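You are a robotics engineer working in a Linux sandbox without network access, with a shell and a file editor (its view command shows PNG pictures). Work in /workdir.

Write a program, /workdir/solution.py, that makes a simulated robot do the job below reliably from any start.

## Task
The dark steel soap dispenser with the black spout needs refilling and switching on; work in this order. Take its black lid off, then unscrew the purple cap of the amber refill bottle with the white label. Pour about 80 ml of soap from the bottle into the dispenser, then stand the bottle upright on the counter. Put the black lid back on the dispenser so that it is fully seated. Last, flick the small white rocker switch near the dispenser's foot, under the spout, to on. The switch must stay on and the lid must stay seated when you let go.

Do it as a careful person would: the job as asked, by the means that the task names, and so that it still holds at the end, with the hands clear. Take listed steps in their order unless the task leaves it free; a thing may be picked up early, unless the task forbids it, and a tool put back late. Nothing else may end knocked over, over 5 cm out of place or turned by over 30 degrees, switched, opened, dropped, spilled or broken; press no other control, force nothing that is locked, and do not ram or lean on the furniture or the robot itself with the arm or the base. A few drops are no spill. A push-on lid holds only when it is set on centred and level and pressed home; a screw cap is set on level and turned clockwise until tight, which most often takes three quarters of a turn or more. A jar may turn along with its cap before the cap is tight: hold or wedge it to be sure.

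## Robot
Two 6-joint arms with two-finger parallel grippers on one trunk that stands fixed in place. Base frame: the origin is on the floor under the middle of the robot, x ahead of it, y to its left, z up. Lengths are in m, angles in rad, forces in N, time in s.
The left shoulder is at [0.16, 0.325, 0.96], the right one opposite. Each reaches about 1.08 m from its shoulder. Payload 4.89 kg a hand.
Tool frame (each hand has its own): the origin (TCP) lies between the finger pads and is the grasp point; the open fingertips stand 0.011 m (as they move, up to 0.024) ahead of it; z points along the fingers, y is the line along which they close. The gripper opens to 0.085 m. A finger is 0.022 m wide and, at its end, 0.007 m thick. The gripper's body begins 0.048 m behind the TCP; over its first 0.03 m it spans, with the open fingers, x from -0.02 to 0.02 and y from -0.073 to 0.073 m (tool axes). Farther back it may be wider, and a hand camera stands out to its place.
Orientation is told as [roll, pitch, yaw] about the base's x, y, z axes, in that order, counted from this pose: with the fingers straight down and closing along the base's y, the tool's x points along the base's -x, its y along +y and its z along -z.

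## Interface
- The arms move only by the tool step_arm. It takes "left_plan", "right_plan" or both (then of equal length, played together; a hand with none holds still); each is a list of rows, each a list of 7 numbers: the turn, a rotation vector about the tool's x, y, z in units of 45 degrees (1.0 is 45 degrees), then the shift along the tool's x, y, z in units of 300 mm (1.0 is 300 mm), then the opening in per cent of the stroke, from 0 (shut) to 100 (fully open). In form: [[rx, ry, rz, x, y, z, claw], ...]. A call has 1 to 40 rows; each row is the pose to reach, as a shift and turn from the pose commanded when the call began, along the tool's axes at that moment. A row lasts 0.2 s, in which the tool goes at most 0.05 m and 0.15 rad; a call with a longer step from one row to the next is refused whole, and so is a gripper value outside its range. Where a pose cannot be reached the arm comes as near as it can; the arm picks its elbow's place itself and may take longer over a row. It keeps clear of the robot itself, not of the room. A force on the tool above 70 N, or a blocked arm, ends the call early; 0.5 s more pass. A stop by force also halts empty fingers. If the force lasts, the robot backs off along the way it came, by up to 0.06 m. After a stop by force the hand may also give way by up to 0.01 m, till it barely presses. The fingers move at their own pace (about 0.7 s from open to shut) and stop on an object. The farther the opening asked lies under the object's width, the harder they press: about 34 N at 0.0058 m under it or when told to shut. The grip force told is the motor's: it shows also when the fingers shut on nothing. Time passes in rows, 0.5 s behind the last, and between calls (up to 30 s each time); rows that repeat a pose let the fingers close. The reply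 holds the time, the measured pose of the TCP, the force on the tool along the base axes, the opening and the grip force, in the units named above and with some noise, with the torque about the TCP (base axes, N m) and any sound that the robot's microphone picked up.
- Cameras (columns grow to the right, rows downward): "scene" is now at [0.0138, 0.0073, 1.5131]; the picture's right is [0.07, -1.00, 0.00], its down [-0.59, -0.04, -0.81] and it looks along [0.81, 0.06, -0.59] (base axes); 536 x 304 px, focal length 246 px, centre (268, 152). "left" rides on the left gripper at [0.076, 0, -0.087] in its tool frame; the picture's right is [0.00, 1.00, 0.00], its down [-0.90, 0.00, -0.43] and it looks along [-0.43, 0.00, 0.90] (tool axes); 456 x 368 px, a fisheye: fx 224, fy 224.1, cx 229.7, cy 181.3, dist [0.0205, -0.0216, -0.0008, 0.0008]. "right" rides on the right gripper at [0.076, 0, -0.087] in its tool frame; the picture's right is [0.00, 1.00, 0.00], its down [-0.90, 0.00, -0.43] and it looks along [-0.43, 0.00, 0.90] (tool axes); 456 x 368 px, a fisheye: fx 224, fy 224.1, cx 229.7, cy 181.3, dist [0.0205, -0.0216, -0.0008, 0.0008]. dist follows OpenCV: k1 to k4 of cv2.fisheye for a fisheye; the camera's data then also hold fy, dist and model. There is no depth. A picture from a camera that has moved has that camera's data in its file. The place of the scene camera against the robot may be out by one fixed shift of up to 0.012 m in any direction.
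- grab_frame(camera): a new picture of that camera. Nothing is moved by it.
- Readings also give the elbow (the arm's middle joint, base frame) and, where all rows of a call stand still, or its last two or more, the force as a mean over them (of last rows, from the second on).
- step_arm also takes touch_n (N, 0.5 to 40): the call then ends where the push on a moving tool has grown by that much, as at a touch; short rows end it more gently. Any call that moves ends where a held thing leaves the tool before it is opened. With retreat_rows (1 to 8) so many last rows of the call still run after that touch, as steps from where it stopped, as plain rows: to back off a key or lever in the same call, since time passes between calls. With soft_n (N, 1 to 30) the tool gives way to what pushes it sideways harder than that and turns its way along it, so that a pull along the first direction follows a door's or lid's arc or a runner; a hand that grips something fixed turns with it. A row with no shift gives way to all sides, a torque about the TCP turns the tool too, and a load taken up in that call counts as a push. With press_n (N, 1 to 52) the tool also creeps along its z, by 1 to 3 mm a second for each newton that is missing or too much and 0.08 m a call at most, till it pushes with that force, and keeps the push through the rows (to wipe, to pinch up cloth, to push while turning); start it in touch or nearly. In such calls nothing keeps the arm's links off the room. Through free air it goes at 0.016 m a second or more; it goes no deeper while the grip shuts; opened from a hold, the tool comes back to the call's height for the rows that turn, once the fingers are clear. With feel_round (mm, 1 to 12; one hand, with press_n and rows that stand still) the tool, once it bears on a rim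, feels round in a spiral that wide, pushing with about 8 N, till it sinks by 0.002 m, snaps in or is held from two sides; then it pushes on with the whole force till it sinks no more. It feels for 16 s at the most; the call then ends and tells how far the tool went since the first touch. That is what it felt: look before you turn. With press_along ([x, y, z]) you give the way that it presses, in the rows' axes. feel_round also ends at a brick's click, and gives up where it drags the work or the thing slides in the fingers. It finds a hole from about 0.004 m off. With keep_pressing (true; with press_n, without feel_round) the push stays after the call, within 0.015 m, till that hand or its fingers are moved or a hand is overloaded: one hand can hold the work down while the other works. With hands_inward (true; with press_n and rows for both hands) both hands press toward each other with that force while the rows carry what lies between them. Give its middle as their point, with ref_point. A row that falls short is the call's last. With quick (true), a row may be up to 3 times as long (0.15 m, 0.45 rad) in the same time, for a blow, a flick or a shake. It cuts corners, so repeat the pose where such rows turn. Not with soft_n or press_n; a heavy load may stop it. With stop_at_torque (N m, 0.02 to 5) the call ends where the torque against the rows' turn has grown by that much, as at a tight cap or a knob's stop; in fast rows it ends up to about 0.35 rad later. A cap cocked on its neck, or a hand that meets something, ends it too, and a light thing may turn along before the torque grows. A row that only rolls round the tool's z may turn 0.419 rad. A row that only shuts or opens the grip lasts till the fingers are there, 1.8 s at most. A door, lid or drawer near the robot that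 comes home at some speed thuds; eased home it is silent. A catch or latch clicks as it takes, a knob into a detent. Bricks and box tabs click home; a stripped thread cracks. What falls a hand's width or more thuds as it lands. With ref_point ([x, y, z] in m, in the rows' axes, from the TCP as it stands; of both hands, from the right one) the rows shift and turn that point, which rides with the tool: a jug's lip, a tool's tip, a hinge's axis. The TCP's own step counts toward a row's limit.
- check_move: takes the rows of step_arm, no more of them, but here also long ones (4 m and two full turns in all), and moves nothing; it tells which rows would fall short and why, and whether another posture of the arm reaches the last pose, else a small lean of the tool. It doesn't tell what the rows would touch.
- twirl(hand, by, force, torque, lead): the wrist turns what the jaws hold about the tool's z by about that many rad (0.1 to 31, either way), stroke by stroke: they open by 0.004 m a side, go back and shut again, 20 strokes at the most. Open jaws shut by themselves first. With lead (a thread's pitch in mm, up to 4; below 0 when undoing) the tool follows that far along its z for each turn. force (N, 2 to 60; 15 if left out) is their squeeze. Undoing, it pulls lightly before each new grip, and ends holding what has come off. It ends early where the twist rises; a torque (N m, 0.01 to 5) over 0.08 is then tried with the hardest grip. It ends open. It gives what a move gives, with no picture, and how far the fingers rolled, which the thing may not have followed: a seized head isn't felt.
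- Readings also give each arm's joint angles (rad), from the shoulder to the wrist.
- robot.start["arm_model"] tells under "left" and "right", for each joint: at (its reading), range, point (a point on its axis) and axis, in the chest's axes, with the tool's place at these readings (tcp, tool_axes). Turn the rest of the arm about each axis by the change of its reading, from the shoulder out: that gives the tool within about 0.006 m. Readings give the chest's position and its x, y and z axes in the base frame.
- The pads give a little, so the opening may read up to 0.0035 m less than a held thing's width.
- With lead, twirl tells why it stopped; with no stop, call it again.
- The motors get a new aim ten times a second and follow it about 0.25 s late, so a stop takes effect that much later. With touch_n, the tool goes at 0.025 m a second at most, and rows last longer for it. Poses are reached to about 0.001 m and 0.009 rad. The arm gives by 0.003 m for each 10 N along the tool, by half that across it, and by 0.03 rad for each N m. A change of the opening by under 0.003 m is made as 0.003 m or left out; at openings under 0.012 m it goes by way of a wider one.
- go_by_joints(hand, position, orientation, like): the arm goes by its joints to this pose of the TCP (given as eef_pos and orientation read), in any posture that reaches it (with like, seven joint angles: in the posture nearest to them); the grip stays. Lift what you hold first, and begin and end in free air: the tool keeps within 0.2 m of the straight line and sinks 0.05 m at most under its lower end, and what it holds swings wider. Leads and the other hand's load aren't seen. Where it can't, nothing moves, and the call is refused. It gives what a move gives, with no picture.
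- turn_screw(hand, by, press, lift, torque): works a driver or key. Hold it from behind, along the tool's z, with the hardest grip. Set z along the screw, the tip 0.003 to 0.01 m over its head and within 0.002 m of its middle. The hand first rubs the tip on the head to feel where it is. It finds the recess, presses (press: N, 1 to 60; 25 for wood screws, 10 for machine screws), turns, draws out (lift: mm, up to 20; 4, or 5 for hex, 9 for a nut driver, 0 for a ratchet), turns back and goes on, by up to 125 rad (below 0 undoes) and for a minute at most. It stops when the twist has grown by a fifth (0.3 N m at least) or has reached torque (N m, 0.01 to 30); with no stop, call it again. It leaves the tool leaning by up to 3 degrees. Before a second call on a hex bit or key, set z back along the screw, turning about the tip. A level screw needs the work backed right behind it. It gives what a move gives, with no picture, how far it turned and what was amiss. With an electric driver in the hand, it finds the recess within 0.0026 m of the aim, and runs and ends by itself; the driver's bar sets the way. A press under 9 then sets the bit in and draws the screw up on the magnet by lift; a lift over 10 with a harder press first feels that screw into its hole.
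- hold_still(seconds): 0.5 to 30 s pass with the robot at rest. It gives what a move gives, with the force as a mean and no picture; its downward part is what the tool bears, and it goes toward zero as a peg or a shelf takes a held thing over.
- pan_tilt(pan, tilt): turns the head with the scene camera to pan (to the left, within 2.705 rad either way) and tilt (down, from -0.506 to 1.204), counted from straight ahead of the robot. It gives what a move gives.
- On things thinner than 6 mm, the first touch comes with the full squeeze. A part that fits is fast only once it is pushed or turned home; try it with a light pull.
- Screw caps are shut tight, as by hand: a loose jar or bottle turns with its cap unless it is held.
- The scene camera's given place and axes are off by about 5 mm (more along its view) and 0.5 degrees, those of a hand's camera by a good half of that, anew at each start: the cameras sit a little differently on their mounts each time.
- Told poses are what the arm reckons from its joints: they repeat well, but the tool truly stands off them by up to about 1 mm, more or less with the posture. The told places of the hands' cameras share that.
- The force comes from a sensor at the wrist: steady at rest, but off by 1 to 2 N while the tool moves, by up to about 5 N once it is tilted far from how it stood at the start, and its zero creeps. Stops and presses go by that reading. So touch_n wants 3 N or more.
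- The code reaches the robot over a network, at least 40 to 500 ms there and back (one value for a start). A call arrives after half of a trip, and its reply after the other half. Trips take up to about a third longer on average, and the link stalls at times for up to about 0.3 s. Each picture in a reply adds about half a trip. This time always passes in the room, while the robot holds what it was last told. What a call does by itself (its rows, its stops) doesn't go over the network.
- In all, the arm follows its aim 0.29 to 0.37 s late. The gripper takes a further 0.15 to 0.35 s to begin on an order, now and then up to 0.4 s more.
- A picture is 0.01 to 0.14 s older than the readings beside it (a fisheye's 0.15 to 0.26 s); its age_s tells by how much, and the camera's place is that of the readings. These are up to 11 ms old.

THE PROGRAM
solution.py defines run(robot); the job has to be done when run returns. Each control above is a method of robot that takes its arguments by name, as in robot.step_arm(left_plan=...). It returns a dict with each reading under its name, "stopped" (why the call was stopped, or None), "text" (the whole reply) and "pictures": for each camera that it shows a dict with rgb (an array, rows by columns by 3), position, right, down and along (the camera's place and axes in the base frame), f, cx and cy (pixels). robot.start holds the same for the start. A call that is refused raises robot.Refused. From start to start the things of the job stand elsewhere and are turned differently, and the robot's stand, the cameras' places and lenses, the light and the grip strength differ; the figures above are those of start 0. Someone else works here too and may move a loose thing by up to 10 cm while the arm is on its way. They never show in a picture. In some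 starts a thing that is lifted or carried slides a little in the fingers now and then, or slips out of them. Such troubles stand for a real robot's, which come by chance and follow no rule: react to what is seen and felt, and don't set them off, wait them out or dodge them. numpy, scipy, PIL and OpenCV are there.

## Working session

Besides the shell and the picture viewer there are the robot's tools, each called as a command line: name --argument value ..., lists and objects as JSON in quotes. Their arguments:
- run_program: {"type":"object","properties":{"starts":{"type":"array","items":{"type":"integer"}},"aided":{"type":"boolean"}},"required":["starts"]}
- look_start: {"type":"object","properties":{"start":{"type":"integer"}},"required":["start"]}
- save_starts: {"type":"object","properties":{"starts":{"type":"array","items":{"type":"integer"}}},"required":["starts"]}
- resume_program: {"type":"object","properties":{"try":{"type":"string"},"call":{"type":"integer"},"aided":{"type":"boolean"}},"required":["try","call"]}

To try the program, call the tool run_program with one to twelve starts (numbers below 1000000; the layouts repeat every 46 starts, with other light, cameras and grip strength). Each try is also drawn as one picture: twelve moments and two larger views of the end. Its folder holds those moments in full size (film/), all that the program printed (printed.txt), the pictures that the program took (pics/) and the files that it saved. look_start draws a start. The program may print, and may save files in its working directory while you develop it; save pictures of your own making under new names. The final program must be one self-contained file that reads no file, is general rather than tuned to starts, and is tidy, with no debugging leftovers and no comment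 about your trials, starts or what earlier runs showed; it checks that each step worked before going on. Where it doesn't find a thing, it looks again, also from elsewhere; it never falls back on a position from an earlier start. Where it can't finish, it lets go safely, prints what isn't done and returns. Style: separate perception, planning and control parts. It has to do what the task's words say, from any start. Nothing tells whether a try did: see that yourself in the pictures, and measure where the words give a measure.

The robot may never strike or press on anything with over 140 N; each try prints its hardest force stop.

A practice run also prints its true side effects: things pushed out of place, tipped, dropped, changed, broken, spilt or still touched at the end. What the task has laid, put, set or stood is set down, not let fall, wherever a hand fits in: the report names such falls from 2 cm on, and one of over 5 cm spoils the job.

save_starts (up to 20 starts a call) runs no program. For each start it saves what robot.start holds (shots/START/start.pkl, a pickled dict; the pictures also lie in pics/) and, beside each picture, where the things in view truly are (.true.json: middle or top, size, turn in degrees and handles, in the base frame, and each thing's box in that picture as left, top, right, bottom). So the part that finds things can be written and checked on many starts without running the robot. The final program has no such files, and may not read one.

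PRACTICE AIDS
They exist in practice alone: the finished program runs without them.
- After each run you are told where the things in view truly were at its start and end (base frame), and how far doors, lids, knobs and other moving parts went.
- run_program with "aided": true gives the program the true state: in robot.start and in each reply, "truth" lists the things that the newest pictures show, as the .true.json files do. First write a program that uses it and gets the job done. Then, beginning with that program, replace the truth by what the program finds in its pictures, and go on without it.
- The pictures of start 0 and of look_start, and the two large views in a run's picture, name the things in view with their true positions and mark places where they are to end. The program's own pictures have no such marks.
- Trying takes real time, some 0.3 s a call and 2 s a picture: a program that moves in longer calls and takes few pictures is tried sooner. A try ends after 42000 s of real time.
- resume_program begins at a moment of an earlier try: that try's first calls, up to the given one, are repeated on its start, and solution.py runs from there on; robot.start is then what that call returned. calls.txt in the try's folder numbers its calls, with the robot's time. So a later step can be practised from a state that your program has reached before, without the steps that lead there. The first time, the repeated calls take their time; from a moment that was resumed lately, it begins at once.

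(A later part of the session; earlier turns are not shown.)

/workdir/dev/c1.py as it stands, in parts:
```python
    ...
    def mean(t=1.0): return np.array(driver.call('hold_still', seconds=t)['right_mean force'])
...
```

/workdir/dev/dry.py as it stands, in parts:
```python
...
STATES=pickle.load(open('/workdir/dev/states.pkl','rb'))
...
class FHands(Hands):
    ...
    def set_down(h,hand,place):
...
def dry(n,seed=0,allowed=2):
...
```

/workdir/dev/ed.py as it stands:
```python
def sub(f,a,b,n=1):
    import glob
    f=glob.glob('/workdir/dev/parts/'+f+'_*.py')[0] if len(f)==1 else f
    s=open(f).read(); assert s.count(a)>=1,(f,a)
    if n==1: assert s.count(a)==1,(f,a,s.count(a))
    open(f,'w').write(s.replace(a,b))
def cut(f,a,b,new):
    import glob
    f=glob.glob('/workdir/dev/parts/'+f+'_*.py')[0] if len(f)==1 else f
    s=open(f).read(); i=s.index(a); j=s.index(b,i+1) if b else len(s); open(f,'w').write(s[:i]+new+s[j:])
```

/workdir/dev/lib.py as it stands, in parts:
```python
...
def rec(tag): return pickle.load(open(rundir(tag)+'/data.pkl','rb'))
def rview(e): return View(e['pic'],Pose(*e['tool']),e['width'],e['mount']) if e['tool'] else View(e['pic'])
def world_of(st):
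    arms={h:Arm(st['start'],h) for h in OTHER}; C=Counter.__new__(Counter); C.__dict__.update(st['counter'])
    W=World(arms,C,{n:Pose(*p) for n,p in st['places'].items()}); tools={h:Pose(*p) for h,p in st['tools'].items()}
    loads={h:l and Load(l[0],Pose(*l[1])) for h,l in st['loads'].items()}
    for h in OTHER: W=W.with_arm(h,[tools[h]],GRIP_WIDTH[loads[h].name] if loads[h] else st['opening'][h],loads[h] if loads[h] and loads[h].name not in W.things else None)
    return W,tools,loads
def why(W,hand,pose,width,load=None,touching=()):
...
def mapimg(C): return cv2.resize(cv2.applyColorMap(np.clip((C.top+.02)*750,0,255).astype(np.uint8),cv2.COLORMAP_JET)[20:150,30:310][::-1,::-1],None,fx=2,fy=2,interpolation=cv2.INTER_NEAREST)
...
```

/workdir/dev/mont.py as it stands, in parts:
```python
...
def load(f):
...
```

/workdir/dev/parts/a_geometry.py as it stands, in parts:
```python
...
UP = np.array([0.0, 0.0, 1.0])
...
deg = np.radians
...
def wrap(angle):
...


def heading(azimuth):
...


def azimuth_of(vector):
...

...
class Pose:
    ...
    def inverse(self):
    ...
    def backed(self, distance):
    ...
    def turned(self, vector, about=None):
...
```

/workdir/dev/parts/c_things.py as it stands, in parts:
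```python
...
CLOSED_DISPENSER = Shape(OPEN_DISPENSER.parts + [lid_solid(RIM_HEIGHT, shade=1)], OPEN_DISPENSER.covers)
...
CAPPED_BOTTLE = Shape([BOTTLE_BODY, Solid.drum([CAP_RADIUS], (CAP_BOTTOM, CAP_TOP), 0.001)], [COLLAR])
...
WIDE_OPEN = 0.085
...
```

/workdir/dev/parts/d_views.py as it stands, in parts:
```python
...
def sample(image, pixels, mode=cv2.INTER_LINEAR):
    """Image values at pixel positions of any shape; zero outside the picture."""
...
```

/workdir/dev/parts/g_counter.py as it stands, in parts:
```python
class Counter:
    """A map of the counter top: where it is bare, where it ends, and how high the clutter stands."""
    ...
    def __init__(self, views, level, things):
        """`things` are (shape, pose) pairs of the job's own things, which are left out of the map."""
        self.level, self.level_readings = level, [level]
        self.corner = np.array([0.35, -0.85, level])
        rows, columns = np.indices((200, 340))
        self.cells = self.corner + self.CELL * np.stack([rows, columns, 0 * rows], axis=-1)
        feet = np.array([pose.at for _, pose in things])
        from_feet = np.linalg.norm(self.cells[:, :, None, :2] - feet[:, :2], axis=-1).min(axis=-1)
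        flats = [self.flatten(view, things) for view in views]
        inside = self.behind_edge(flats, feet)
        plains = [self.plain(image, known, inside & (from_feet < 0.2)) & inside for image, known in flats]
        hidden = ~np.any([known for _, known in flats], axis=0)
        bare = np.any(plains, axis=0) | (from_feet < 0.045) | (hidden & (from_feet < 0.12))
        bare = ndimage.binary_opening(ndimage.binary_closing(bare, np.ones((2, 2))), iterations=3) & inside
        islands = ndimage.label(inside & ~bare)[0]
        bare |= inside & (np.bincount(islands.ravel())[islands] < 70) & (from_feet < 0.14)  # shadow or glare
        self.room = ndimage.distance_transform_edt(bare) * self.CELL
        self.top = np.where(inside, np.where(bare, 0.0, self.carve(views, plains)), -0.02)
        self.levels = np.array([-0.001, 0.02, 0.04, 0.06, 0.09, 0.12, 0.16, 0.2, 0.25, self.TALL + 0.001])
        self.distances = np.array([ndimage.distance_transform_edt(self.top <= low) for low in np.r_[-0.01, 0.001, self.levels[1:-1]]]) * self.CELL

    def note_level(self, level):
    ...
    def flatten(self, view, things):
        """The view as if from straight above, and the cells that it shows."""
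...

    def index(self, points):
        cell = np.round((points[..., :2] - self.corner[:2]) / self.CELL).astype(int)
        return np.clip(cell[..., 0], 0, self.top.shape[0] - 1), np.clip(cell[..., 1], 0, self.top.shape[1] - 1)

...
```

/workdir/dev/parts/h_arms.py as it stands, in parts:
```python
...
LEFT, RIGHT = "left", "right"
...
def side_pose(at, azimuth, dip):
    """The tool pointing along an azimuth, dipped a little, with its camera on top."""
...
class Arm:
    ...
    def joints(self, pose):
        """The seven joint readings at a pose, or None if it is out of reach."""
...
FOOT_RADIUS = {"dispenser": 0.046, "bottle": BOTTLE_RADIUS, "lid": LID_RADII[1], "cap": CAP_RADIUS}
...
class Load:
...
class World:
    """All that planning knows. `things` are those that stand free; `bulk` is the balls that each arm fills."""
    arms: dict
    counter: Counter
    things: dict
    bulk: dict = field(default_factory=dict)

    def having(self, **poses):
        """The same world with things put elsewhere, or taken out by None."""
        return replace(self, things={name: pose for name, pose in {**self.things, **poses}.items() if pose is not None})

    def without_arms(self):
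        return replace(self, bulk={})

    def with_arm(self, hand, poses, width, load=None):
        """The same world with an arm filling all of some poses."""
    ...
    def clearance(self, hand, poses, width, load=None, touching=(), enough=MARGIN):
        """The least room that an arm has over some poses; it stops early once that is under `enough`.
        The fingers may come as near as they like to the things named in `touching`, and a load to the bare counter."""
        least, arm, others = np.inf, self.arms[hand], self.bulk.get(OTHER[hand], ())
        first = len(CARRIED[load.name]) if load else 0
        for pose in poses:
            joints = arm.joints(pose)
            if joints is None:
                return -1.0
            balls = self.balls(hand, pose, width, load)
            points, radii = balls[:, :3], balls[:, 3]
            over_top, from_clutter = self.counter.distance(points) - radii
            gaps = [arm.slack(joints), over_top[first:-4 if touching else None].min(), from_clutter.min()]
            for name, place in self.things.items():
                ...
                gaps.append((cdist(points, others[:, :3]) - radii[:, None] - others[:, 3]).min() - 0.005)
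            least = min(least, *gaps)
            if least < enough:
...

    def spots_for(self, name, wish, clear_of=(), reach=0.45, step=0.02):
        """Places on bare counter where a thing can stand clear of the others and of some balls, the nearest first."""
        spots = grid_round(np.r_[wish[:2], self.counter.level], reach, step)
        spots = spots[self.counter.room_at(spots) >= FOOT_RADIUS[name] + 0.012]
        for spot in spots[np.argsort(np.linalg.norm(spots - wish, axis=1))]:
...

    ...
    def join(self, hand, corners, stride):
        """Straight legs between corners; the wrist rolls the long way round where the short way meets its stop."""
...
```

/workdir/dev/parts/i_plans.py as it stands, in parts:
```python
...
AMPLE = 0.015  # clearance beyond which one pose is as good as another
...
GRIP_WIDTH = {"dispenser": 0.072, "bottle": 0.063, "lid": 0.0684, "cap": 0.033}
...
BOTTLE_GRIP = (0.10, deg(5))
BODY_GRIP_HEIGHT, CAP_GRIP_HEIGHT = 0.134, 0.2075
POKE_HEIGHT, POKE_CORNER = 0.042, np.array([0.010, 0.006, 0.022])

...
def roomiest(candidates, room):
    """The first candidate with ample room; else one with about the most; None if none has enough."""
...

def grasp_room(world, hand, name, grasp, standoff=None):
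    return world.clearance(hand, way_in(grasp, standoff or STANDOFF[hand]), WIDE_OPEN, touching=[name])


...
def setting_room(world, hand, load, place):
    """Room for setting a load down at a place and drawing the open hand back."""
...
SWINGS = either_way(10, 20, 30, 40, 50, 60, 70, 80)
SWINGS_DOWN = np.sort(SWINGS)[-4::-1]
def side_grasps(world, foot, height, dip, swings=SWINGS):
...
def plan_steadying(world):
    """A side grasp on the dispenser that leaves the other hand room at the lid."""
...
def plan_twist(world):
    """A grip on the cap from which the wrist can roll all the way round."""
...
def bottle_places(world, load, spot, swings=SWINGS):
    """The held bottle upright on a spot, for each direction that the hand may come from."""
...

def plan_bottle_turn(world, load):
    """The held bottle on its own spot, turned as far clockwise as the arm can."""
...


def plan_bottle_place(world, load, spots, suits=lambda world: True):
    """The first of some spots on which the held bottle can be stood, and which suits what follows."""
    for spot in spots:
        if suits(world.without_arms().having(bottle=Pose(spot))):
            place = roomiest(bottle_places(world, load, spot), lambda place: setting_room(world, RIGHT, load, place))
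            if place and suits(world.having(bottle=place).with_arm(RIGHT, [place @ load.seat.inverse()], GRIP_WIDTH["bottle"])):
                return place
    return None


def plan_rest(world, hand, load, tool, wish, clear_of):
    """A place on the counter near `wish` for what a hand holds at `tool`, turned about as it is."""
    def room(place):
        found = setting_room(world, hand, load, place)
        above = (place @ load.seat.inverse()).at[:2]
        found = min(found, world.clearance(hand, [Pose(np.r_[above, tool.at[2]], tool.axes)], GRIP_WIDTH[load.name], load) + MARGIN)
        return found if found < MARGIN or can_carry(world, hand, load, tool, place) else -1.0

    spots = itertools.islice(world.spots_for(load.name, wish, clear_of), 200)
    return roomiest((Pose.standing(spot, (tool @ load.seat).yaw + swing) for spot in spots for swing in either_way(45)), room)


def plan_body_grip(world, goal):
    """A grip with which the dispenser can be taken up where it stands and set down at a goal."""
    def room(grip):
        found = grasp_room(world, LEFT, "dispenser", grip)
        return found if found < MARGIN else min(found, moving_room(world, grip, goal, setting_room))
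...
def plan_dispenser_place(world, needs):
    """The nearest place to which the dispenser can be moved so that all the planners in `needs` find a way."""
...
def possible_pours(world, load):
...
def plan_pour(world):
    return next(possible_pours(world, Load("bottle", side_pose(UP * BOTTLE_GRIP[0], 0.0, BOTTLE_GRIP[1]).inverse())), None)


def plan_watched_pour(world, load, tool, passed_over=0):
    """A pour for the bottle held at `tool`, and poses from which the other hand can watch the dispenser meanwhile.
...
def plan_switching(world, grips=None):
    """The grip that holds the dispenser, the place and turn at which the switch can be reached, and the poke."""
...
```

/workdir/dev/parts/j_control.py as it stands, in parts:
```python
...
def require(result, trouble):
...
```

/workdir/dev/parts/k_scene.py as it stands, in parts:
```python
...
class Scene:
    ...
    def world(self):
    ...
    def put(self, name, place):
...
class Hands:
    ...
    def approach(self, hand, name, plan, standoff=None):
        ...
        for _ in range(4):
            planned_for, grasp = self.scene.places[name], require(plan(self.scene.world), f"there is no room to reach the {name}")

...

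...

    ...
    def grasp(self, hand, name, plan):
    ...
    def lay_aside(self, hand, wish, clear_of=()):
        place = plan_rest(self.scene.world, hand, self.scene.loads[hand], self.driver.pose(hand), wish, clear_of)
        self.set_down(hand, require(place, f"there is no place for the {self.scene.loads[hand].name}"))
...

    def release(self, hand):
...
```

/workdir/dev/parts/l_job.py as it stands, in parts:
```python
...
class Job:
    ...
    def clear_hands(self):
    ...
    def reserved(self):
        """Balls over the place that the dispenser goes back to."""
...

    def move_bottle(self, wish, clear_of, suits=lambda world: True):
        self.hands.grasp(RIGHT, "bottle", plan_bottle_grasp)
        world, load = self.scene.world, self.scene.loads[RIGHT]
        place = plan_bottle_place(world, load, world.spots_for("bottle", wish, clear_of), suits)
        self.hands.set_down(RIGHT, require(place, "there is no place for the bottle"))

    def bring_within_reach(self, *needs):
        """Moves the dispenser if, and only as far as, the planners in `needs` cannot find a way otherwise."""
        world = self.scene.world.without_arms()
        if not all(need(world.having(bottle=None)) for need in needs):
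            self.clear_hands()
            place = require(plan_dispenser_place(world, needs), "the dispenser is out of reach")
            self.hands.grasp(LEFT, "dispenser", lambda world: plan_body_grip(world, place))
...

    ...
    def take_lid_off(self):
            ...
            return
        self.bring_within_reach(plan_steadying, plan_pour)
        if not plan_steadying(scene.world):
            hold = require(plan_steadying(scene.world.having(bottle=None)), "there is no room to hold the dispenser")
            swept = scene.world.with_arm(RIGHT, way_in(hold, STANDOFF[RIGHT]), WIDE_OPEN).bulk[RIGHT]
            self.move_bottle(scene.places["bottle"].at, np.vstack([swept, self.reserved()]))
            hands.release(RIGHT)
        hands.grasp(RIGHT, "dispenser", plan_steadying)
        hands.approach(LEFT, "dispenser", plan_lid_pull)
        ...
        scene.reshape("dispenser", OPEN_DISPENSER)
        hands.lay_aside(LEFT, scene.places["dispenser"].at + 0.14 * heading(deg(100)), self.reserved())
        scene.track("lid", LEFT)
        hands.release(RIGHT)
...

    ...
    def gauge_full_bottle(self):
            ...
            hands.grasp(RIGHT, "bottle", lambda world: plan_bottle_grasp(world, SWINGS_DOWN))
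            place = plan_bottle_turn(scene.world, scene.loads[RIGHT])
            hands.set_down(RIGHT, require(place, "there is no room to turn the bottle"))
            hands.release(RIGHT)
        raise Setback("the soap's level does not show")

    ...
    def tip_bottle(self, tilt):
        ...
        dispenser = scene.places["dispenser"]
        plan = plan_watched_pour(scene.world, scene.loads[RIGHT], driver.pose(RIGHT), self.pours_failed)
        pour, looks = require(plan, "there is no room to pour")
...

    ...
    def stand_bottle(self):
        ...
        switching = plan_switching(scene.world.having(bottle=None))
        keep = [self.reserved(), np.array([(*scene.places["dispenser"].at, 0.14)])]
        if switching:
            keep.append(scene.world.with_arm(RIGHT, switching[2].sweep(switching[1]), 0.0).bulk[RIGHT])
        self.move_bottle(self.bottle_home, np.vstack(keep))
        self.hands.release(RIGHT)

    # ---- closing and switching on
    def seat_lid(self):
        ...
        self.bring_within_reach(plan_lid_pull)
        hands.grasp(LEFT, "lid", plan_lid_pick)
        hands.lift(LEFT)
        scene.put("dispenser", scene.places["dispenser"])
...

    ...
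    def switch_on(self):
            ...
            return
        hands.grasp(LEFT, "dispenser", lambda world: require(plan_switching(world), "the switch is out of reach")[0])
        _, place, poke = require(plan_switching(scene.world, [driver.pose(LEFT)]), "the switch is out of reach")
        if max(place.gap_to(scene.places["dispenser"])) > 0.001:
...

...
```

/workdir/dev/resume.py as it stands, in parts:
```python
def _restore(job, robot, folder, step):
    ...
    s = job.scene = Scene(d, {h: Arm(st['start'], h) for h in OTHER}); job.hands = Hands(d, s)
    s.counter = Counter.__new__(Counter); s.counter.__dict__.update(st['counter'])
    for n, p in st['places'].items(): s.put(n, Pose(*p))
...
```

View /workdir/v/m.png

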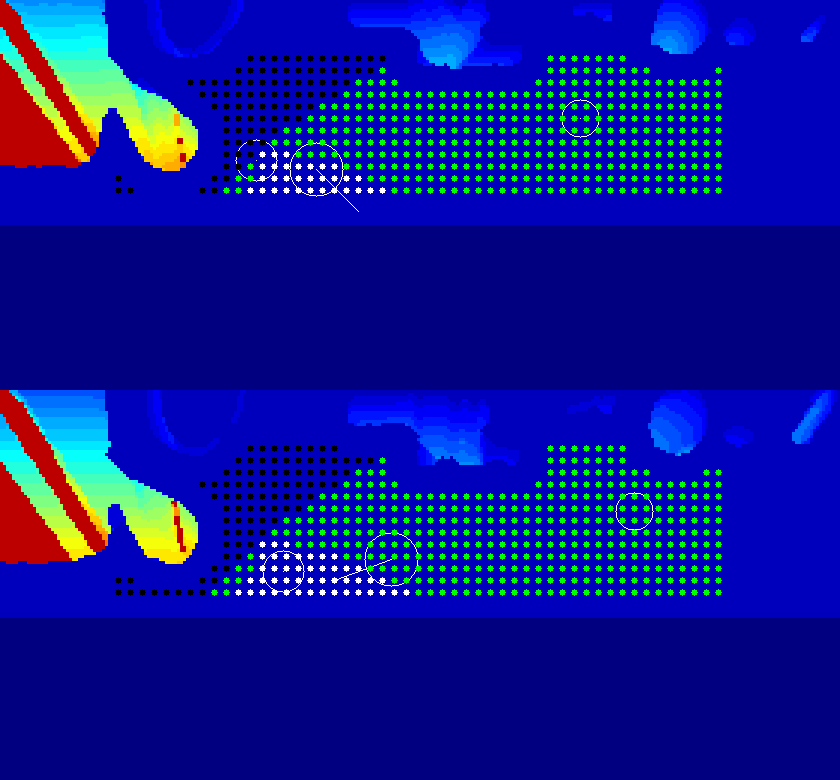

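```bash
cd /workdir/dev && cat > x.py <<'E'
exec(open('ed.py').read())
# smooth distances
sub('g','''        self.distances = np.array([ndimage.distance_transform_edt(self.top <= low) for low in np.r_[-0.01, 0.001, self.levels[1:-1]]]) * self.CELL
''','''        distances = [ndimage.distance_transform_edt(self.top <= low) for low in np.r_[-0.01, 0.001, self.levels[1:-1]]]
        self.distances = np.dstack(distances).astype(np.float32) * self.CELL
''')
cut('g','    def index(self, points):',None,'''    def look_up(self, table, points):
        cells = np.clip((np.asarray(points)[..., :2] - self.corner[:2]) / self.CELL, 0, np.array(self.top.shape) - 1)
        return sample(table, cells[..., ::-1])

    def room_at(self, points):
        """Distance to the nearest clutter or edge."""
        return self.look_up(self.room, points)

    def distance(self, points):
        """Distances of points in space from the counter's top, and from the clutter on it."""
        above = np.maximum(points[:, 2:] - self.level - self.levels, 0)
        distances = np.hypot(self.look_up(self.distances, points), above)
        return np.array([distances[:, 0], distances[:, 1:].min(axis=1)])
''')
sub('h','''    bulk: dict = field(default_factory=dict)
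''','''    bulk: dict = field(default_factory=dict)
    allowance: float = 0.0  # is added to every clearance
''')
sub('h','least = min(least, *gaps)','least = min(least, min(gaps) + self.allowance)')
sub('h','''def spots_for(self, name, wish, clear_of=(), reach=0.45, step=0.02):''','''def spots_for(self, name, wish, clear_of=(), step=0.02, overhang=-0.012):''')
sub('h','''self.counter.level], reach, step)
        spots = spots[self.counter.room_at(spots) >= FOOT_RADIUS[name] + 0.012]''','''self.counter.level], 0.6, step)
        spots = spots[self.counter.room_at(spots) >= FOOT_RADIUS[name] - overhang]''')
sub('i','''def grasp_room(''','''def at_a_pinch(plan, world, *arguments):
    """A plan with the usual clearance, or else with less: nothing stands exactly where it was meant to."""
    return plan(world, *arguments) or plan(replace(world, allowance=0.004), *arguments)


def grasp_room(''')
sub('i','''POKE_HEIGHT,''','''BOTTLE_IN_HAND = Load("bottle", side_pose(UP * BOTTLE_GRIP[0], 0.0, BOTTLE_GRIP[1]).inverse())
POKE_HEIGHT,''')
sub('i','''next(possible_pours(world, Load("bottle", side_pose(UP * BOTTLE_GRIP[0], 0.0, BOTTLE_GRIP[1]).inverse())), None)''','next(possible_pours(world, BOTTLE_IN_HAND), None)')
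cut('i','def plan_bottle_turn(','def plan_rest(','''def plan_bottle_place(world, load, spots, suits=lambda world: True):
    """The first of some spots on which the held bottle can be stood, and which suits what follows."""
    for spot in spots:
        if suits(world.without_arms().having(bottle=Pose(spot))):
            place = roomiest(bottle_places(world, load, spot), lambda place: setting_room(world, RIGHT, load, place))
            if place and suits(world.having(bottle=place).with_arm(RIGHT, [place @ load.seat.inverse()], GRIP_WIDTH["bottle"])):
                return place
    return None


def plan_twist_place(world, load=BOTTLE_IN_HAND):
    """A place where the other hand reaches the cap. As the bottle stays in the hand, that may be at the counter's edge."""
    wish = world.things["dispenser"].at - [0.0, 0.2, 0.0]
    spots = (spot for overhang in (-0.012, 0.008) for spot in world.spots_for("bottle", wish, step=0.015, overhang=overhang))
    return plan_bottle_place(world, load, spots, plan_twist)


def plan_bottle_turn(world, load):
    """A place nearer to the dispenser, where both cameras get at the bottle, and a good turn clockwise."""
    here = world.things["bottle"]
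    spots = itertools.islice(world.spots_for("bottle", (here.at + world.things["dispenser"].at) / 2, step=0.04), 80)
    places = (place for spot in spots for place in bottle_places(world, load, spot, -SWINGS_DOWN) if wrap(here.yaw - place.yaw) > deg(35))
    return next((place for place in places if setting_room(world, RIGHT, load, place) >= AMPLE), None)


''')
sub('k','''require(plan(self.scene.world), f"there''','''require(at_a_pinch(plan, self.scene.world), f"there''')
sub('k','''place = plan_rest(self.scene.world, hand,''','''place = at_a_pinch(plan_rest, self.scene.world, hand,''')
cut('l','    def move_bottle(','    def bring_within_reach','''    def move_bottle(self, plan):
        self.hands.grasp(RIGHT, "bottle", plan_bottle_grasp)
        place = at_a_pinch(plan, self.scene.world, self.scene.loads[RIGHT])
        self.hands.set_down(RIGHT, require(place, "there is no place for the bottle"))

    def stand_bottle_clear(self, wish, *volumes):
        clear_of = np.vstack([self.reserved(), *volumes])
        self.move_bottle(lambda world, load: plan_bottle_place(world, load, world.spots_for("bottle", wish, clear_of)))
        self.hands.release(RIGHT)

''')
sub('l','''        if not all(need(world.having(bottle=None)) for need in needs):
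            self.clear_hands()
            place = require(plan_dispenser_place(world, needs),''','''        if not all(need(world.having(bottle=None)) for need in needs):
            self.clear_hands()
            place = require(at_a_pinch(plan_dispenser_place, world, needs),''')
sub('l','self.bring_within_reach(plan_steadying, plan_pour)','self.bring_within_reach(plan_steadying, plan_pour, plan_twist_place)')
sub('l','''require(plan_steadying(scene.world.having(bottle=None)), "''','''require(at_a_pinch(plan_steadying, scene.world.having(bottle=None)), "''')
sub('l','''            self.move_bottle(scene.places["bottle"].at, np.vstack([swept, self.reserved()]))
            hands.release(RIGHT)
''','''            self.stand_bottle_clear(scene.places["bottle"].at, swept)
''')
sub('l','''        hands.lay_aside(LEFT, scene.places["dispenser"].at + 0.14 * heading(deg(100)), self.reserved())
''','''        twist_place = plan_twist_place(scene.world.without_arms().having(bottle=None))
        keep = [self.reserved()] + ([[(*twist_place.at, 0.06)]] if twist_place else [])
        hands.lay_aside(LEFT, scene.places["dispenser"].at + 0.14 * heading(deg(100)), np.vstack(keep))
''')
sub('l','''        hands.grasp(RIGHT, "bottle", plan_bottle_grasp)
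        if not plan_twist(scene.world):
            self.move_bottle(scene.places["bottle"].at, self.reserved(), plan_twist)
''','''        self.bring_within_reach(plan_twist_place)
        hands.grasp(RIGHT, "bottle", plan_bottle_grasp)
        if not plan_twist(scene.world):
            self.move_bottle(plan_twist_place)
''')
sub('l','''            place = plan_bottle_turn(scene.world, scene.loads[RIGHT])
            hands.set_down(RIGHT, require(place, "there is no room to turn the bottle"))
''','''            self.move_bottle(plan_bottle_turn)
''')
sub('l','plan = plan_watched_pour(scene.world,','plan = at_a_pinch(plan_watched_pour, scene.world,')
sub('l','''        keep = [self.reserved(), np.array([(*scene.places["dispenser"].at, 0.14)])]''','''        keep = [np.array([(*scene.places[name].at, 0.13) for name in ("dispenser", "lid") if name in scene.places])]''')
sub('l','''        self.move_bottle(self.bottle_home, np.vstack(keep))
        self.hands.release(RIGHT)
''','''        self.stand_bottle_clear(self.bottle_home, *keep)
''')
sub('l','''        hands.grasp(LEFT, "lid", plan_lid_pick)
''','''        if not at_a_pinch(plan_lid_pick, scene.world):
            scene.put("lid", scene.places["lid"].turned(UP * np.pi))  # the oval fits either way round
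        hands.grasp(LEFT, "lid", plan_lid_pick)
''')
sub('l','''lambda world: require(plan_switching(world), "the switch is out of reach")[0])''','''lambda world: (plan_switching(world) or [None])[0])''')
sub('l','require(plan_switching(scene.world, [','require(at_a_pinch(plan_switching, scene.world, [')
sub('lib.py',"C.__dict__.update(st['counter'])","C.__dict__.update(st['counter']); C.distances=C.distances if C.distances.shape[0]>20 else np.ascontiguousarray(C.distances.transpose(1,2,0),np.float32)")
sub('resume.py',"s.counter.__dict__.update(st['counter'])","s.counter.__dict__.update(st['counter']); C = s.counter; C.distances = C.distances if C.distances.shape[0] > 20 else np.ascontiguousarray(C.distances.transpose(1, 2, 0), np.float32)")
E
python3 x.py; cat > dd.sh <<'E'
#!/bin/bash
# dd.sh seeds
cd /workdir/dev; (python3 dry.py "range(0,36,2)" "$1" > d1.txt 2>&1 & python3 dry.py "range(1,36,2)" "$1" > d2.txt 2>&1; wait); cat d1.txt d2.txt | sort -n -k1,1 -s
E
chmod +x dd.sh; python3 - <<'E'
import pickle
S=pickle.load(open('/workdir/dev/states.pkl','rb')); print([round(float(S[n]['counter']['edge']),3) for n in sorted(S)])
E
time ./dd.sh "[0]"
```

```text
[0.67, 0.675, 0.615, 0.72, 0.615, 0.67, 0.665, 0.61, 0.665, 0.665, 0.715, 0.67, 0.72, 0.665, 0.665, 0.665, 0.615, 0.665, 0.665, 0.615, 0.615, 0.665, 0.665, 0.665, 0.67, 0.715, 0.715, 0.615, 0.665, 0.67, 0.665, 0.72, 0.615, 0.665, 0.65, 0.615]
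0 0 580  |unsc b(29,22) |pour b(26,18) |seat |swit poke-68 |put_ 
1 0 764  |unsc b(8,6) |pour b(35,-13) |seat |swit poke-68 |put_ 
2 0 817  b(9,-6) |unsc b(6,4) |pour b(14,-27) |seat |swit poke58 |put_ 
3 0 640  |unsc b(33,22) |pour b(32,-28) |seat |swit d(0,15) poke-58 |put_ d(0,-15) 
4 0 789  d(3,-46) b(5,-4) |unsc b(28,22) |pour b(40,-66) |seat |swit poke68 |put_ d(3,45) 
5 0 647  d(7,0) |unsc b(9,5) |pour b(20,-13) |seat |swit poke-58 |put_ d(7,-0) 
6 0 738  b(14,-9) |unsc b(18,13) |pour b(39,-33) |seat |swit poke-68 |put_ 
7 0 689  |unsc b(26,20) |pour b(33,-31) |seat |swit poke68 |put_ 
8 0 667  b(4,-1) |unsc b(18,12) |pour b(25,-49) |seat |swit d(0,-15) poke58 |put_ d(0,15) 
9 0 775  |unsc b(28,20) |pour b(36,-12) |seat |swit d(0,15) poke78 |put_ d(0,-15) 
10 0 760  d(7,45) |unsc b(31,21) |pour b(55,-41) |seat |swit poke-68 |put_ d(7,-45) 
11 0 637  |unsc b(24,17) |pour b(22,-7) |seat |swit poke68 |put_ 
12 0 643  |unsc b(28,19) |pour b(36,0) |seat |swit d(0,-15) poke-78 |put_ d(0,14) 
13 0 738  |unsc b(8,1) |pour b(7,-12) |seat |swit d(0,60) poke78 |put_ d(0,-59) 
14 0 653  |unsc b(32,53) |pour b(61,-60) |seat |swit poke-58 |put_ 
15 0 579  |unsc SETBACK there is no place for the bottle ['unscrew_cap', 'gauge_full_bottle', 'move_bottle'] |unsc SETBACK there is no place for the bottle ['unscrew_cap', 'gauge_full_bottle', 'move_bottle'] |unsc SETBACK there is no place for the bottle ['unscrew_cap', 'gauge_full_bottle', 'move_bottle'] FAILED 
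16 0 749  |unsc b(4,4) |pour b(11,1) |seat |swit poke78 |put_ 
17 0 615  |unsc b(36,27) |pour b(44,-36) |seat |swit poke68 |put_ 
18 0 661  |unsc b(36,26) |pour b(44,-37) |seat |swit d(0,60) poke78 |put_ d(0,-60) 
19 0 670  |unsc b(5,3) |pour b(27,5) |seat |swit poke-78 |put_ 
20 0 659  |unsc b(15,-50) |pour b(20,24) |seat |swit poke-68 |put_ 
21 0 678  b(12,-9) |unsc b(15,12) |pour b(35,-30) |seat |swit poke-68 |put_ 
22 0 601  |unsc b(15,11) |pour b(42,-17) |seat |swit poke-68 |put_ 
23 0 782  b(5,-4) |unsc b(6,4) |pour b(14,29) |seat |swit poke-78 |put_ 
24 0 818  d(3,45) |unsc b(34,23) |pour b(58,-43) |seat |swit poke-68 |put_ d(3,-45) 
25 0 781  d(12,-45) |unsc b(34,22) |pour b(62,-46) |seat |swit poke-68 |put_ d(13,45) 
26 0 790  d(0,45) |unsc b(57,15) |pour b(29,-27) |seat |swit poke68 |put_ d(1,-45) 
27 0 650  |unsc b(20,14) |pour b(31,-26) |seat |swit d(0,-105) poke-68 |put_ d(0,104) 
28 0 611  |unsc b(18,14) |pour b(21,-5) |seat |swit poke68 |put_ 
29 0 739  |unsc b(18,12) |pour b(44,-20) |seat |swit poke-68 |put_ 
30 0 579  |unsc b(9,4) |pour b(6,20) |seat |swit poke68 |put_ 
31 0 651  b(6,-3) |unsc b(39,27) |pour b(30,-8) |seat |swit poke68 |put_ 
32 0 672  b(16,-4) |unsc b(8,5) |pour b(7,-32) |seat |swit poke58 |put_ 
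33 0 728  |unsc b(25,18) |pour b(25,7) |seat |swit poke68 |put_ 
34 0 657  b(18,-7) |unsc b(13,4) |pour b(16,-9) |seat |swit poke68 |put_ 
35 0 599  |unsc b(6,2) |pour b(8,3) |seat |swit poke68 |put_ 
real	0m30.806s
user	0m59.692s
sys	0m0.230s
```

```bash
cd /workdir/dev && cat > x.py <<'E'
del __import__('sys').argv[1:]
exec(open('dry.py').read())
s=dry(15,0,0); W,tools,loads,job=s.bad; C=W.counter
print({k:np.round(p.at,2) for k,p in W.things.items()}, np.degrees(azimuth_of(tools[RIGHT].axes[:,2])))
W0=W.without_arms()
for spot in [(.72,-.39),(.72,-.2),(.8,-.2),(.85,-.39),(.72,-.05)]:
    p=np.r_[spot,C.level]; w=W0.having(bottle=Pose(p))
    print(spot,[(int(np.degrees(azimuth_of(g.axes[:,2]))),round(grasp_room(w,RIGHT,'bottle',g)*1000)) for g in side_grasps(w,p,*BOTTLE_GRIP,np.sort(SWINGS))])
p=np.r_[.72,-.39,C.level]
for g in side_grasps(W0,p,*BOTTLE_GRIP,deg([-20,30])): print(why(W0,RIGHT,g.backed(.1),WIDE_OPEN), np.degrees(W.arms[RIGHT].joints(g.backed(.1))))
print(np.degrees(W.arms[RIGHT].range).T)
E
python3 x.py
```

```text
{'bottle': array([ 0.72, -0.39,  0.87]), 'dispenser': array([0.84, 0.1 , 0.87]), 'lid': array([0.79, 0.27, 0.87])} -27.16764145667735
(0.72, -0.39) [(-77, -56), (-67, -43), (-57, -25), (-47, -4), (-37, 3), (-27, 12), (-17, 4), (-7, -4), (2, -10), (12, -11), (22, -11), (32, -9), (42, -11), (52, -8), (62, -9), (72, -42), (82, -47)]
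(0.72, -0.2) [(-61, -56), (-51, -43), (-41, -24), (-31, -3), (-21, 4), (-11, 22), (-1, 22), (8, 22), (18, 22), (28, 22), (38, 22), (48, 13), (58, 4), (68, -5), (78, -46), (88, -47), (98, -47)]
(0.8, -0.2) [(-63, -1000), (-53, -41), (-43, -23), (-33, -2), (-23, 7), (-13, 22), (-3, 22), (6, 22), (16, 22), (26, 22), (36, 22), (46, 22), (56, 3), (66, -26), (76, -43), (86, -33), (96, -45)]
(0.85, -0.39) [(-77, -1000), (-67, -41), (-57, -22), (-47, -2), (-37, 6), (-27, 1), (-17, -2), (-7, 2), (2, -10), (12, -27), (22, -41), (32, -26), (42, -25), (52, -18), (62, -12), (72, -31), (82, -45)]
(0.72, -0.05) [(-50, -1000), (-40, -41), (-30, -23), (-20, -3), (-10, 7), (0, 22), (9, 22), (19, 22), (29, 22), (39, 22), (49, 22), (59, 22), (69, 6), (79, 0), (89, -12), (99, -38), (109, -45)]
{'slack': 0.055, 'top': (0.103, 35), 'clutter': (0.103, 34), 'bottle': (0.065, 35), 'dispenser': (0.407, 31), 'lid': (0.555, 29)} [  -0.3529    8.8855    0.      126.0572   39.7144 -106.9691    1.5298]
{'slack': 0.008, 'top': (0.099, 34), 'clutter': (0.066, 34), 'bottle': (0.067, 35), 'dispenser': (0.506, 35), 'lid': (0.663, 35)} [-41.7747  17.1009   0.     115.9707  25.0649 -16.3761 -17.3207]
[[-170.      -94.9998    0.        2.0002  -66.0002 -170.     -175.0002]
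 [ 170.      112.0001    0.      164.      273.0001  170.      175.0002]]
```

```bash
cd /workdir/dev && cat > x.py <<'E'
exec(open('ed.py').read())
sub('i','if wrap(here.yaw - place.yaw) > deg(35))','if abs(wrap(place.yaw - here.yaw)) > deg(45))')
sub('i','and a good turn clockwise.','and a good turn, clockwise if possible.')
del __import__('sys').argv[1:]
exec(open('dry.py').read())
print(' '.join(dry(15,0,0).out))
ims=[]
def px(C,p): i,j=C.index(np.asarray(p)); return int((309-j)*2+1),int((149-i)*2+1)
for n in range(36):
    W,_,_=world_of(STATES[n]); C=W.counter; im=mapimg(C)
    for k,p in W.things.items(): c=(int((309-(p.at[1]+.85)/.005)*2),int((149-(p.at[0]-.35)/.005)*2)); cv2.circle(im,c,14,(255,255,255),1)
    im=cv2.resize(im[:215],None,fx=.6,fy=.6,interpolation=cv2.INTER_AREA); cv2.putText(im,str(n),(150,125),0,.5,(255,255,255)); ims.append(im)
cv2.imwrite('/workdir/v/m.png',np.vstack([np.hstack(ims[k:k+4]) for k in range(0,36,4)]))
E
python3 x.py
```

```text
|find |take |unsc b(25,48) b(12,-53) b(7,2) |pour b(37,-31) |seat |swit poke78 |put_
```

View /workdir/v/m.png

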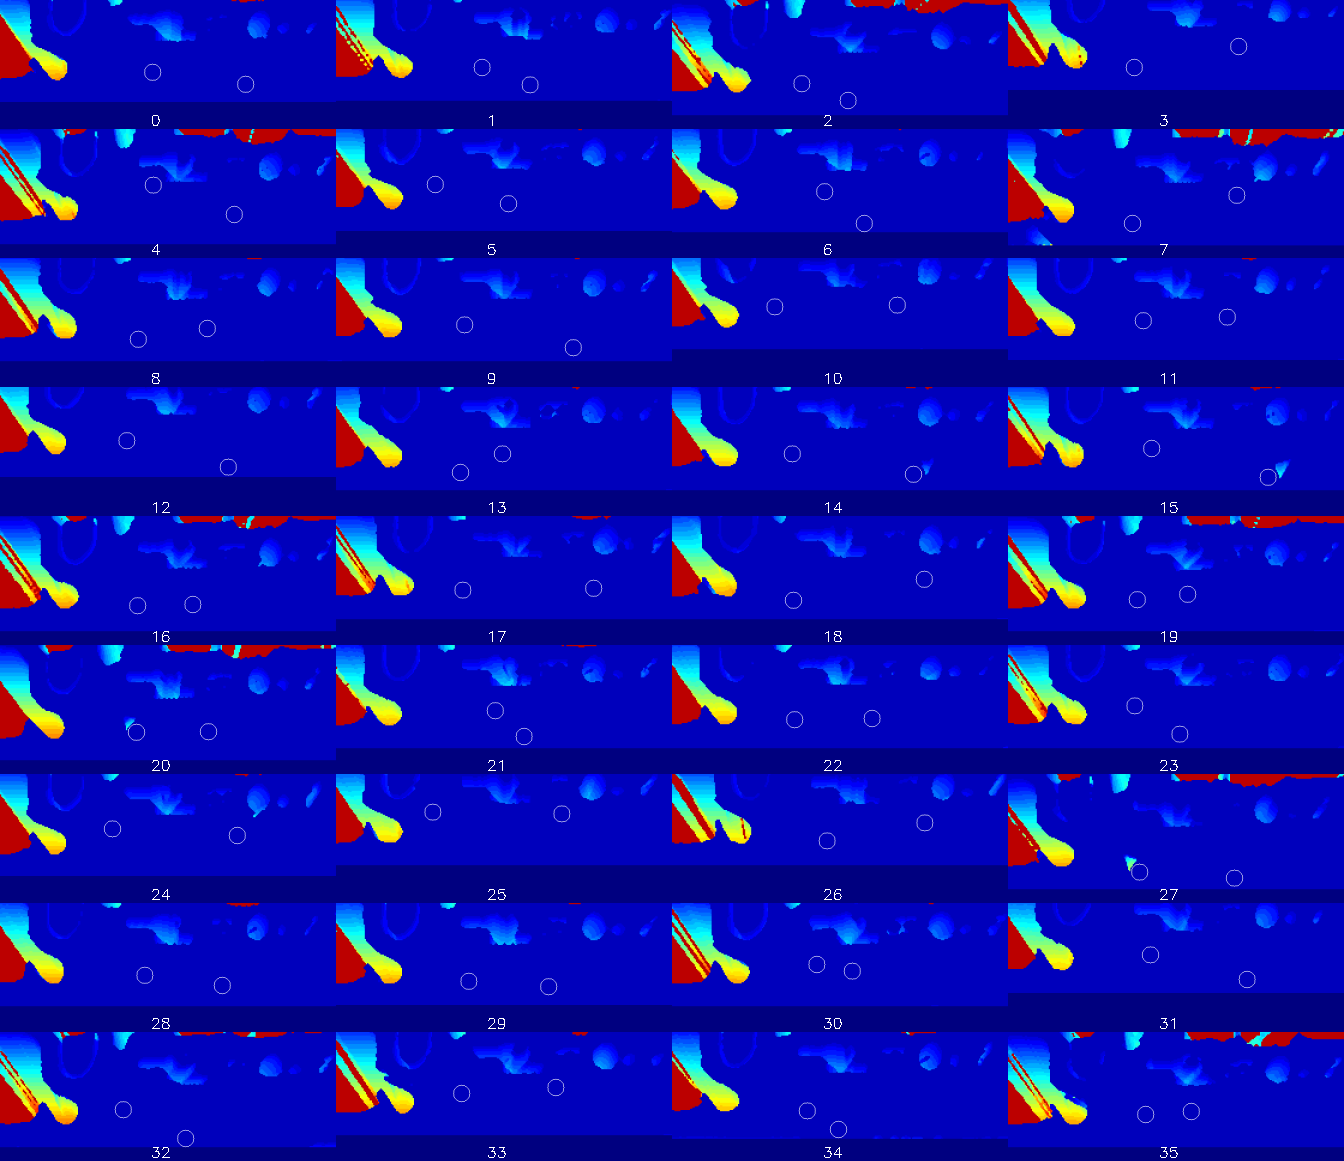

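```bash
cd /workdir/dev && cat > x.py <<'E'
exec(open('lib.py').read())
ims=[]
for tag in ['026_start14','026_start15','027_start20','028_start27']:
    R=rec(tag); st=[s for _,n,s in R['states'] if n=='take_lid_off'][0]; W,_,_=world_of(st); C=W.counter
    views=[rview(e) for e in R['views'][:5]]
    things=[(CAPPED_BOTTLE,W.things['bottle']),(CLOSED_DISPENSER,W.things['dispenser'])]
    lab,n=ndimage.label(C.top>0); feet=np.array([p.at for _,p in things]); ff=np.linalg.norm(C.cells[:,:,None,:2]-feet[:,:2],axis=-1).min(-1)
    for k in range(1,n+1):
        m=lab==k
        if ff[m].min()<.07:
            print(tag,m.sum(),ff[m].min(),ff[m].max(),C.top[m].max()); i,j=np.array(np.nonzero(m)).mean(1).astype(int)
            row=[]
            for v in views:
                im,kn=C.flatten(v,things); im=(im*np.where(kn,1,.35)[...,None]).astype(np.uint8)[...,::-1].copy()
                e=m&~ndimage.binary_erosion(m); im[e]=(0,0,255)
                row.append(cv2.resize(im[i-30:i+30,j-30:j+30][::-1,::-1],None,fx=3,fy=3,interpolation=cv2.INTER_NEAREST))
            ims.append(np.hstack(row))
cv2.imwrite('/workdir/v/m.png',np.vstack(ims))
E
python3 x.py
```

```text
026_start14 80 0.04676373058147081 0.10410236546402805 0.08
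026_start15 107 0.04518324834565445 0.11956243017130595 0.12
027_start20 72 0.045289863702816784 0.08516758870280745 0.12
028_start27 84 0.04510821915245061 0.10159363828032986 0.16
```

View /workdir/v/m.png

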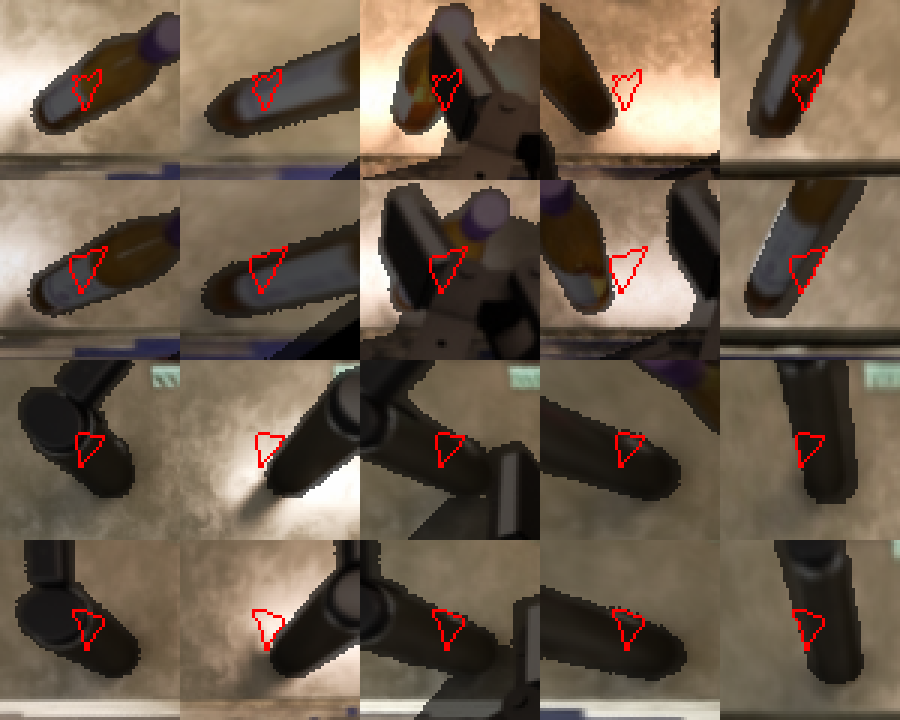

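```bash
cd /workdir/dev && cat > x.py <<'E'
exec(open('ed.py').read())
sub('g','[islands] < 70)','[islands] < 180)')
exec(open('lib.py').read())
S=pickle.load(open('states.pkl','rb'))
for n,tag in ((14,'026_start14'),(15,'026_start15'),(20,'027_start20'),(27,'028_start27'),(4,'026_start4')):
    R=rec(tag); W,_,_=world_of(S[n]); views=[rview(e) for e in R['views'][:5]]
    C=Counter(views,W.counter.level,[(CAPPED_BOTTLE,W.things['bottle']),(CLOSED_DISPENSER,W.things['dispenser'])]); d=dict(C.__dict__); d.pop('cells'); 
    print(n,(W.counter.top>0).sum()-(C.top>0).sum())
    if n!=4: S[n]['counter']=d
pickle.dump(S,open('states.pkl','wb'))
E
python3 x.py; time Q=330 ./dd.sh "range(1,5)"
```

```text
14 86
15 101
20 72
27 95
4 7
2 2 937  b(9,-6) NUDGE dispenser [0.03 0.06] SETBACK there is no room to reach the dispenser ['grasp', 'approach', 'approach'] |take b(5,1) |unsc b(8,5) |pour b(15,-25) |seat |swit poke58 |put_ 
3 1 562  |unsc b(33,22) |pour b(32,-28) |seat NUDGE lid [0.06 0.05] SETBACK there is no room to reach the lid ['grasp', 'approach', 'approach'] |seat SETBACK there is no room to reach the lid ['grasp', 'approach', 'approach'] |seat SETBACK there is no room to reach the lid ['grasp', 'approach', 'approach'] FAILED 
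3 2 668  SETBACK there is no place for the lid ['g', 'take_lid_off', 'lay_aside'] |take |unsc NUDGE bottle [ 0.01 -0.07] b(40,27) |pour b(32,-28) |seat |swit d(0,15) poke-58 |put_ d(0,-15) 
3 3 556  SETBACK there is no place for the lid ['g', 'take_lid_off', 'lay_aside'] |take |unsc b(33,22) |pour b(32,-28) |seat NUDGE lid [0.04 0.02] SETBACK there is no room to reach the lid ['grasp', 'approach', 'approach'] |seat SETBACK there is no room to reach the lid ['grasp', 'approach', 'approach'] FAILED 
3 4 710  SETBACK the left hand has no free way ['take_lid_off', 'park', 'travel'] |take |unsc b(32,22) |pour b(32,-28) |seat |swit NUDGE dispenser [0.06 0.03] d(0,30) poke-68 |put_ d(0,-30) 
4 1 838  d(3,-46) b(5,-4) |unsc b(29,22) |pour b(40,-66) |seat NUDGE lid [-0.03  0.07] SETBACK there is no room to reach the lid ['grasp', 'approach', 'approach'] |seat SETBACK there is no room to reach the lid ['grasp', 'approach', 'approach'] |seat SETBACK there is no room to reach the lid ['grasp', 'approach', 'approach'] FAILED AWAY 
4 2 838  d(3,-45) b(4,-4) |unsc b(28,22) |pour b(40,-66) |seat NUDGE lid [0.07 0.  ] SETBACK there is no room to reach the lid ['grasp', 'approach', 'approach'] |seat SETBACK there is no room to reach the lid ['grasp', 'approach', 'approach'] |seat SETBACK there is no room to reach the lid ['grasp', 'approach', 'approach'] FAILED AWAY [ 
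4 3 844  d(3,-45) b(5,-4) |unsc b(28,22) |pour b(40,-66) |seat NUDGE lid [ 0.05 -0.04] SETBACK there is no room to reach the lid ['grasp', 'approach', 'approach'] |seat SETBACK there is no room to reach the lid ['grasp', 'approach', 'approach'] |seat SETBACK there is no room to reach the lid ['grasp', 'approach', 'approach'] FAILED AWAY 
5 2 641  d(7,1) |unsc b(9,5) |pour b(20,-13) |seat NUDGE lid [ 0.09 -0.03] SETBACK there is no room to reach the lid ['grasp', 'approach', 'approach'] |seat SETBACK there is no room to reach the lid ['grasp', 'approach', 'approach'] |seat SETBACK there is no room to reach the lid ['grasp', 'approach', 'approach'] FAILED AWAY [0.07 0.01] 
10 3 897  d(7,45) NUDGE dispenser [0.06 0.02] SETBACK there is no room to reach the dispenser ['grasp', 'approach', 'approach'] |take d(7,-0) |unsc b(31,21) |pour b(51,-39) |seat |swit poke-68 |put_ SETBACK there is no room to reach the dispenser ['grasp', 'approach', 'approach'] |put_ SETBACK there is no room to reach the dispenser ['gr 
11 1 630  |unsc b(24,17) |pour b(22,-7) |seat NUDGE lid [-0.04 -0.08] |swit poke68 |put_ {('left', 'dispenser'): (-0.022, 'seat_lid', 'press_lid')}
14 2 910  NUDGE dispenser [0.06 0.02] SETBACK there is no room to reach the dispenser ['grasp', 'approach', 'approach'] |take d(3,0) |unsc b(36,24) |pour b(61,-45) |seat |swit poke-58 |put_ d(3,-0) 
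18 1 595  |unsc b(36,26) |pour b(44,-37) |seat NUDGE lid [0.03 0.06] SETBACK there is no room to reach the lid ['grasp', 'approach', 'approach'] |seat SETBACK there is no room to reach the lid ['grasp', 'approach', 'approach'] |seat SETBACK there is no room to reach the lid ['grasp', 'approach', 'approach'] FAILED 
25 2 787  d(12,-45) |unsc b(34,22) |pour b(63,-46) |seat |swit poke-68 |put_ NUDGE dispenser [-0.04 -0.02] d(17,45) AWAY [0.05 0.  ] 
26 2 896  d(0,45) |unsc SETBACK the right hand has no free way ['set_down', 'set_down', 'travel'] b(0,0) |unsc b(57,15) |pour b(29,-28) |seat |swit poke68 |put_ NUDGE dispenser [0.08 0.04] d(9,-45) AWAY [0.09 0.  ] 
27 1 685  |unsc b(20,14) |pour b(49,-43) |seat NUDGE lid [-0.01 -0.04] |swit d(0,-30) poke-68 |put_ d(0,30) {('left', 'dispenser'): (-0.014, 'seat_lid', 'press_lid')}
27 2 754  |unsc b(19,14) |pour b(48,-43) |seat NUDGE lid [0.05 0.04] |swit d(0,-30) SETBACK the right hand has no free way ['g', 'switch_on', 'travel'] |swit SETBACK the right hand has no free way ['g', 'switch_on', 'travel'] |swit poke-68 SETBACK the right hand has no free way ['switch_on', 'park', 'travel'] FAILED AWAY [0.   0.52] {('right', 'bottle'): (-0.022, 'switch_on', 'draw_back')}
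27 3 692  |unsc b(19,14) |pour b(48,-43) |seat NUDGE lid [0.08 0.02] |swit d(0,-30) SETBACK the right hand has no free way ['g', 'switch_on', 'travel'] |swit poke-68 SETBACK the right hand has no free way ['switch_on', 'park', 'travel'] SHORT right -0.005 ['run', 'give_up', 'free', 'draw_back'] FAILED AWAY [0.   0.52] {('right', 'bottle'): (-0.042, 'switch_on', 'draw_back')}
29 1 855  |unsc b(15,11) |pour b(44,-20) |seat NUDGE lid [0.08 0.04] SETBACK there is no room to reach the lid ['grasp', 'approach', 'approach'] |seat SETBACK there is no room to reach the lid ['grasp', 'approach', 'approach'] |seat SETBACK there is no room to reach the lid ['grasp', 'approach', 'approach'] FAILED 
32 2 689  b(16,-4) |unsc b(8,5) |pour b(7,-32) |seat NUDGE lid [0.05 0.02] SETBACK there is no room to reach the lid ['grasp', 'approach', 'approach'] |seat SETBACK there is no room to reach the lid ['grasp', 'approach', 'approach'] |seat SETBACK there is no room to reach the lid ['grasp', 'approach', 'approach'] FAILED 
33 2 948  NUDGE dispenser [0.05 0.05] SETBACK there is no room to reach the dispenser ['grasp', 'approach', 'approach'] |take d(4,-0) |unsc b(28,19) |pour b(32,-24) |seat |swit poke58 |put_ d(4,1) 
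real	2m20.200s
user	4m30.054s
sys	0m0.300s
```

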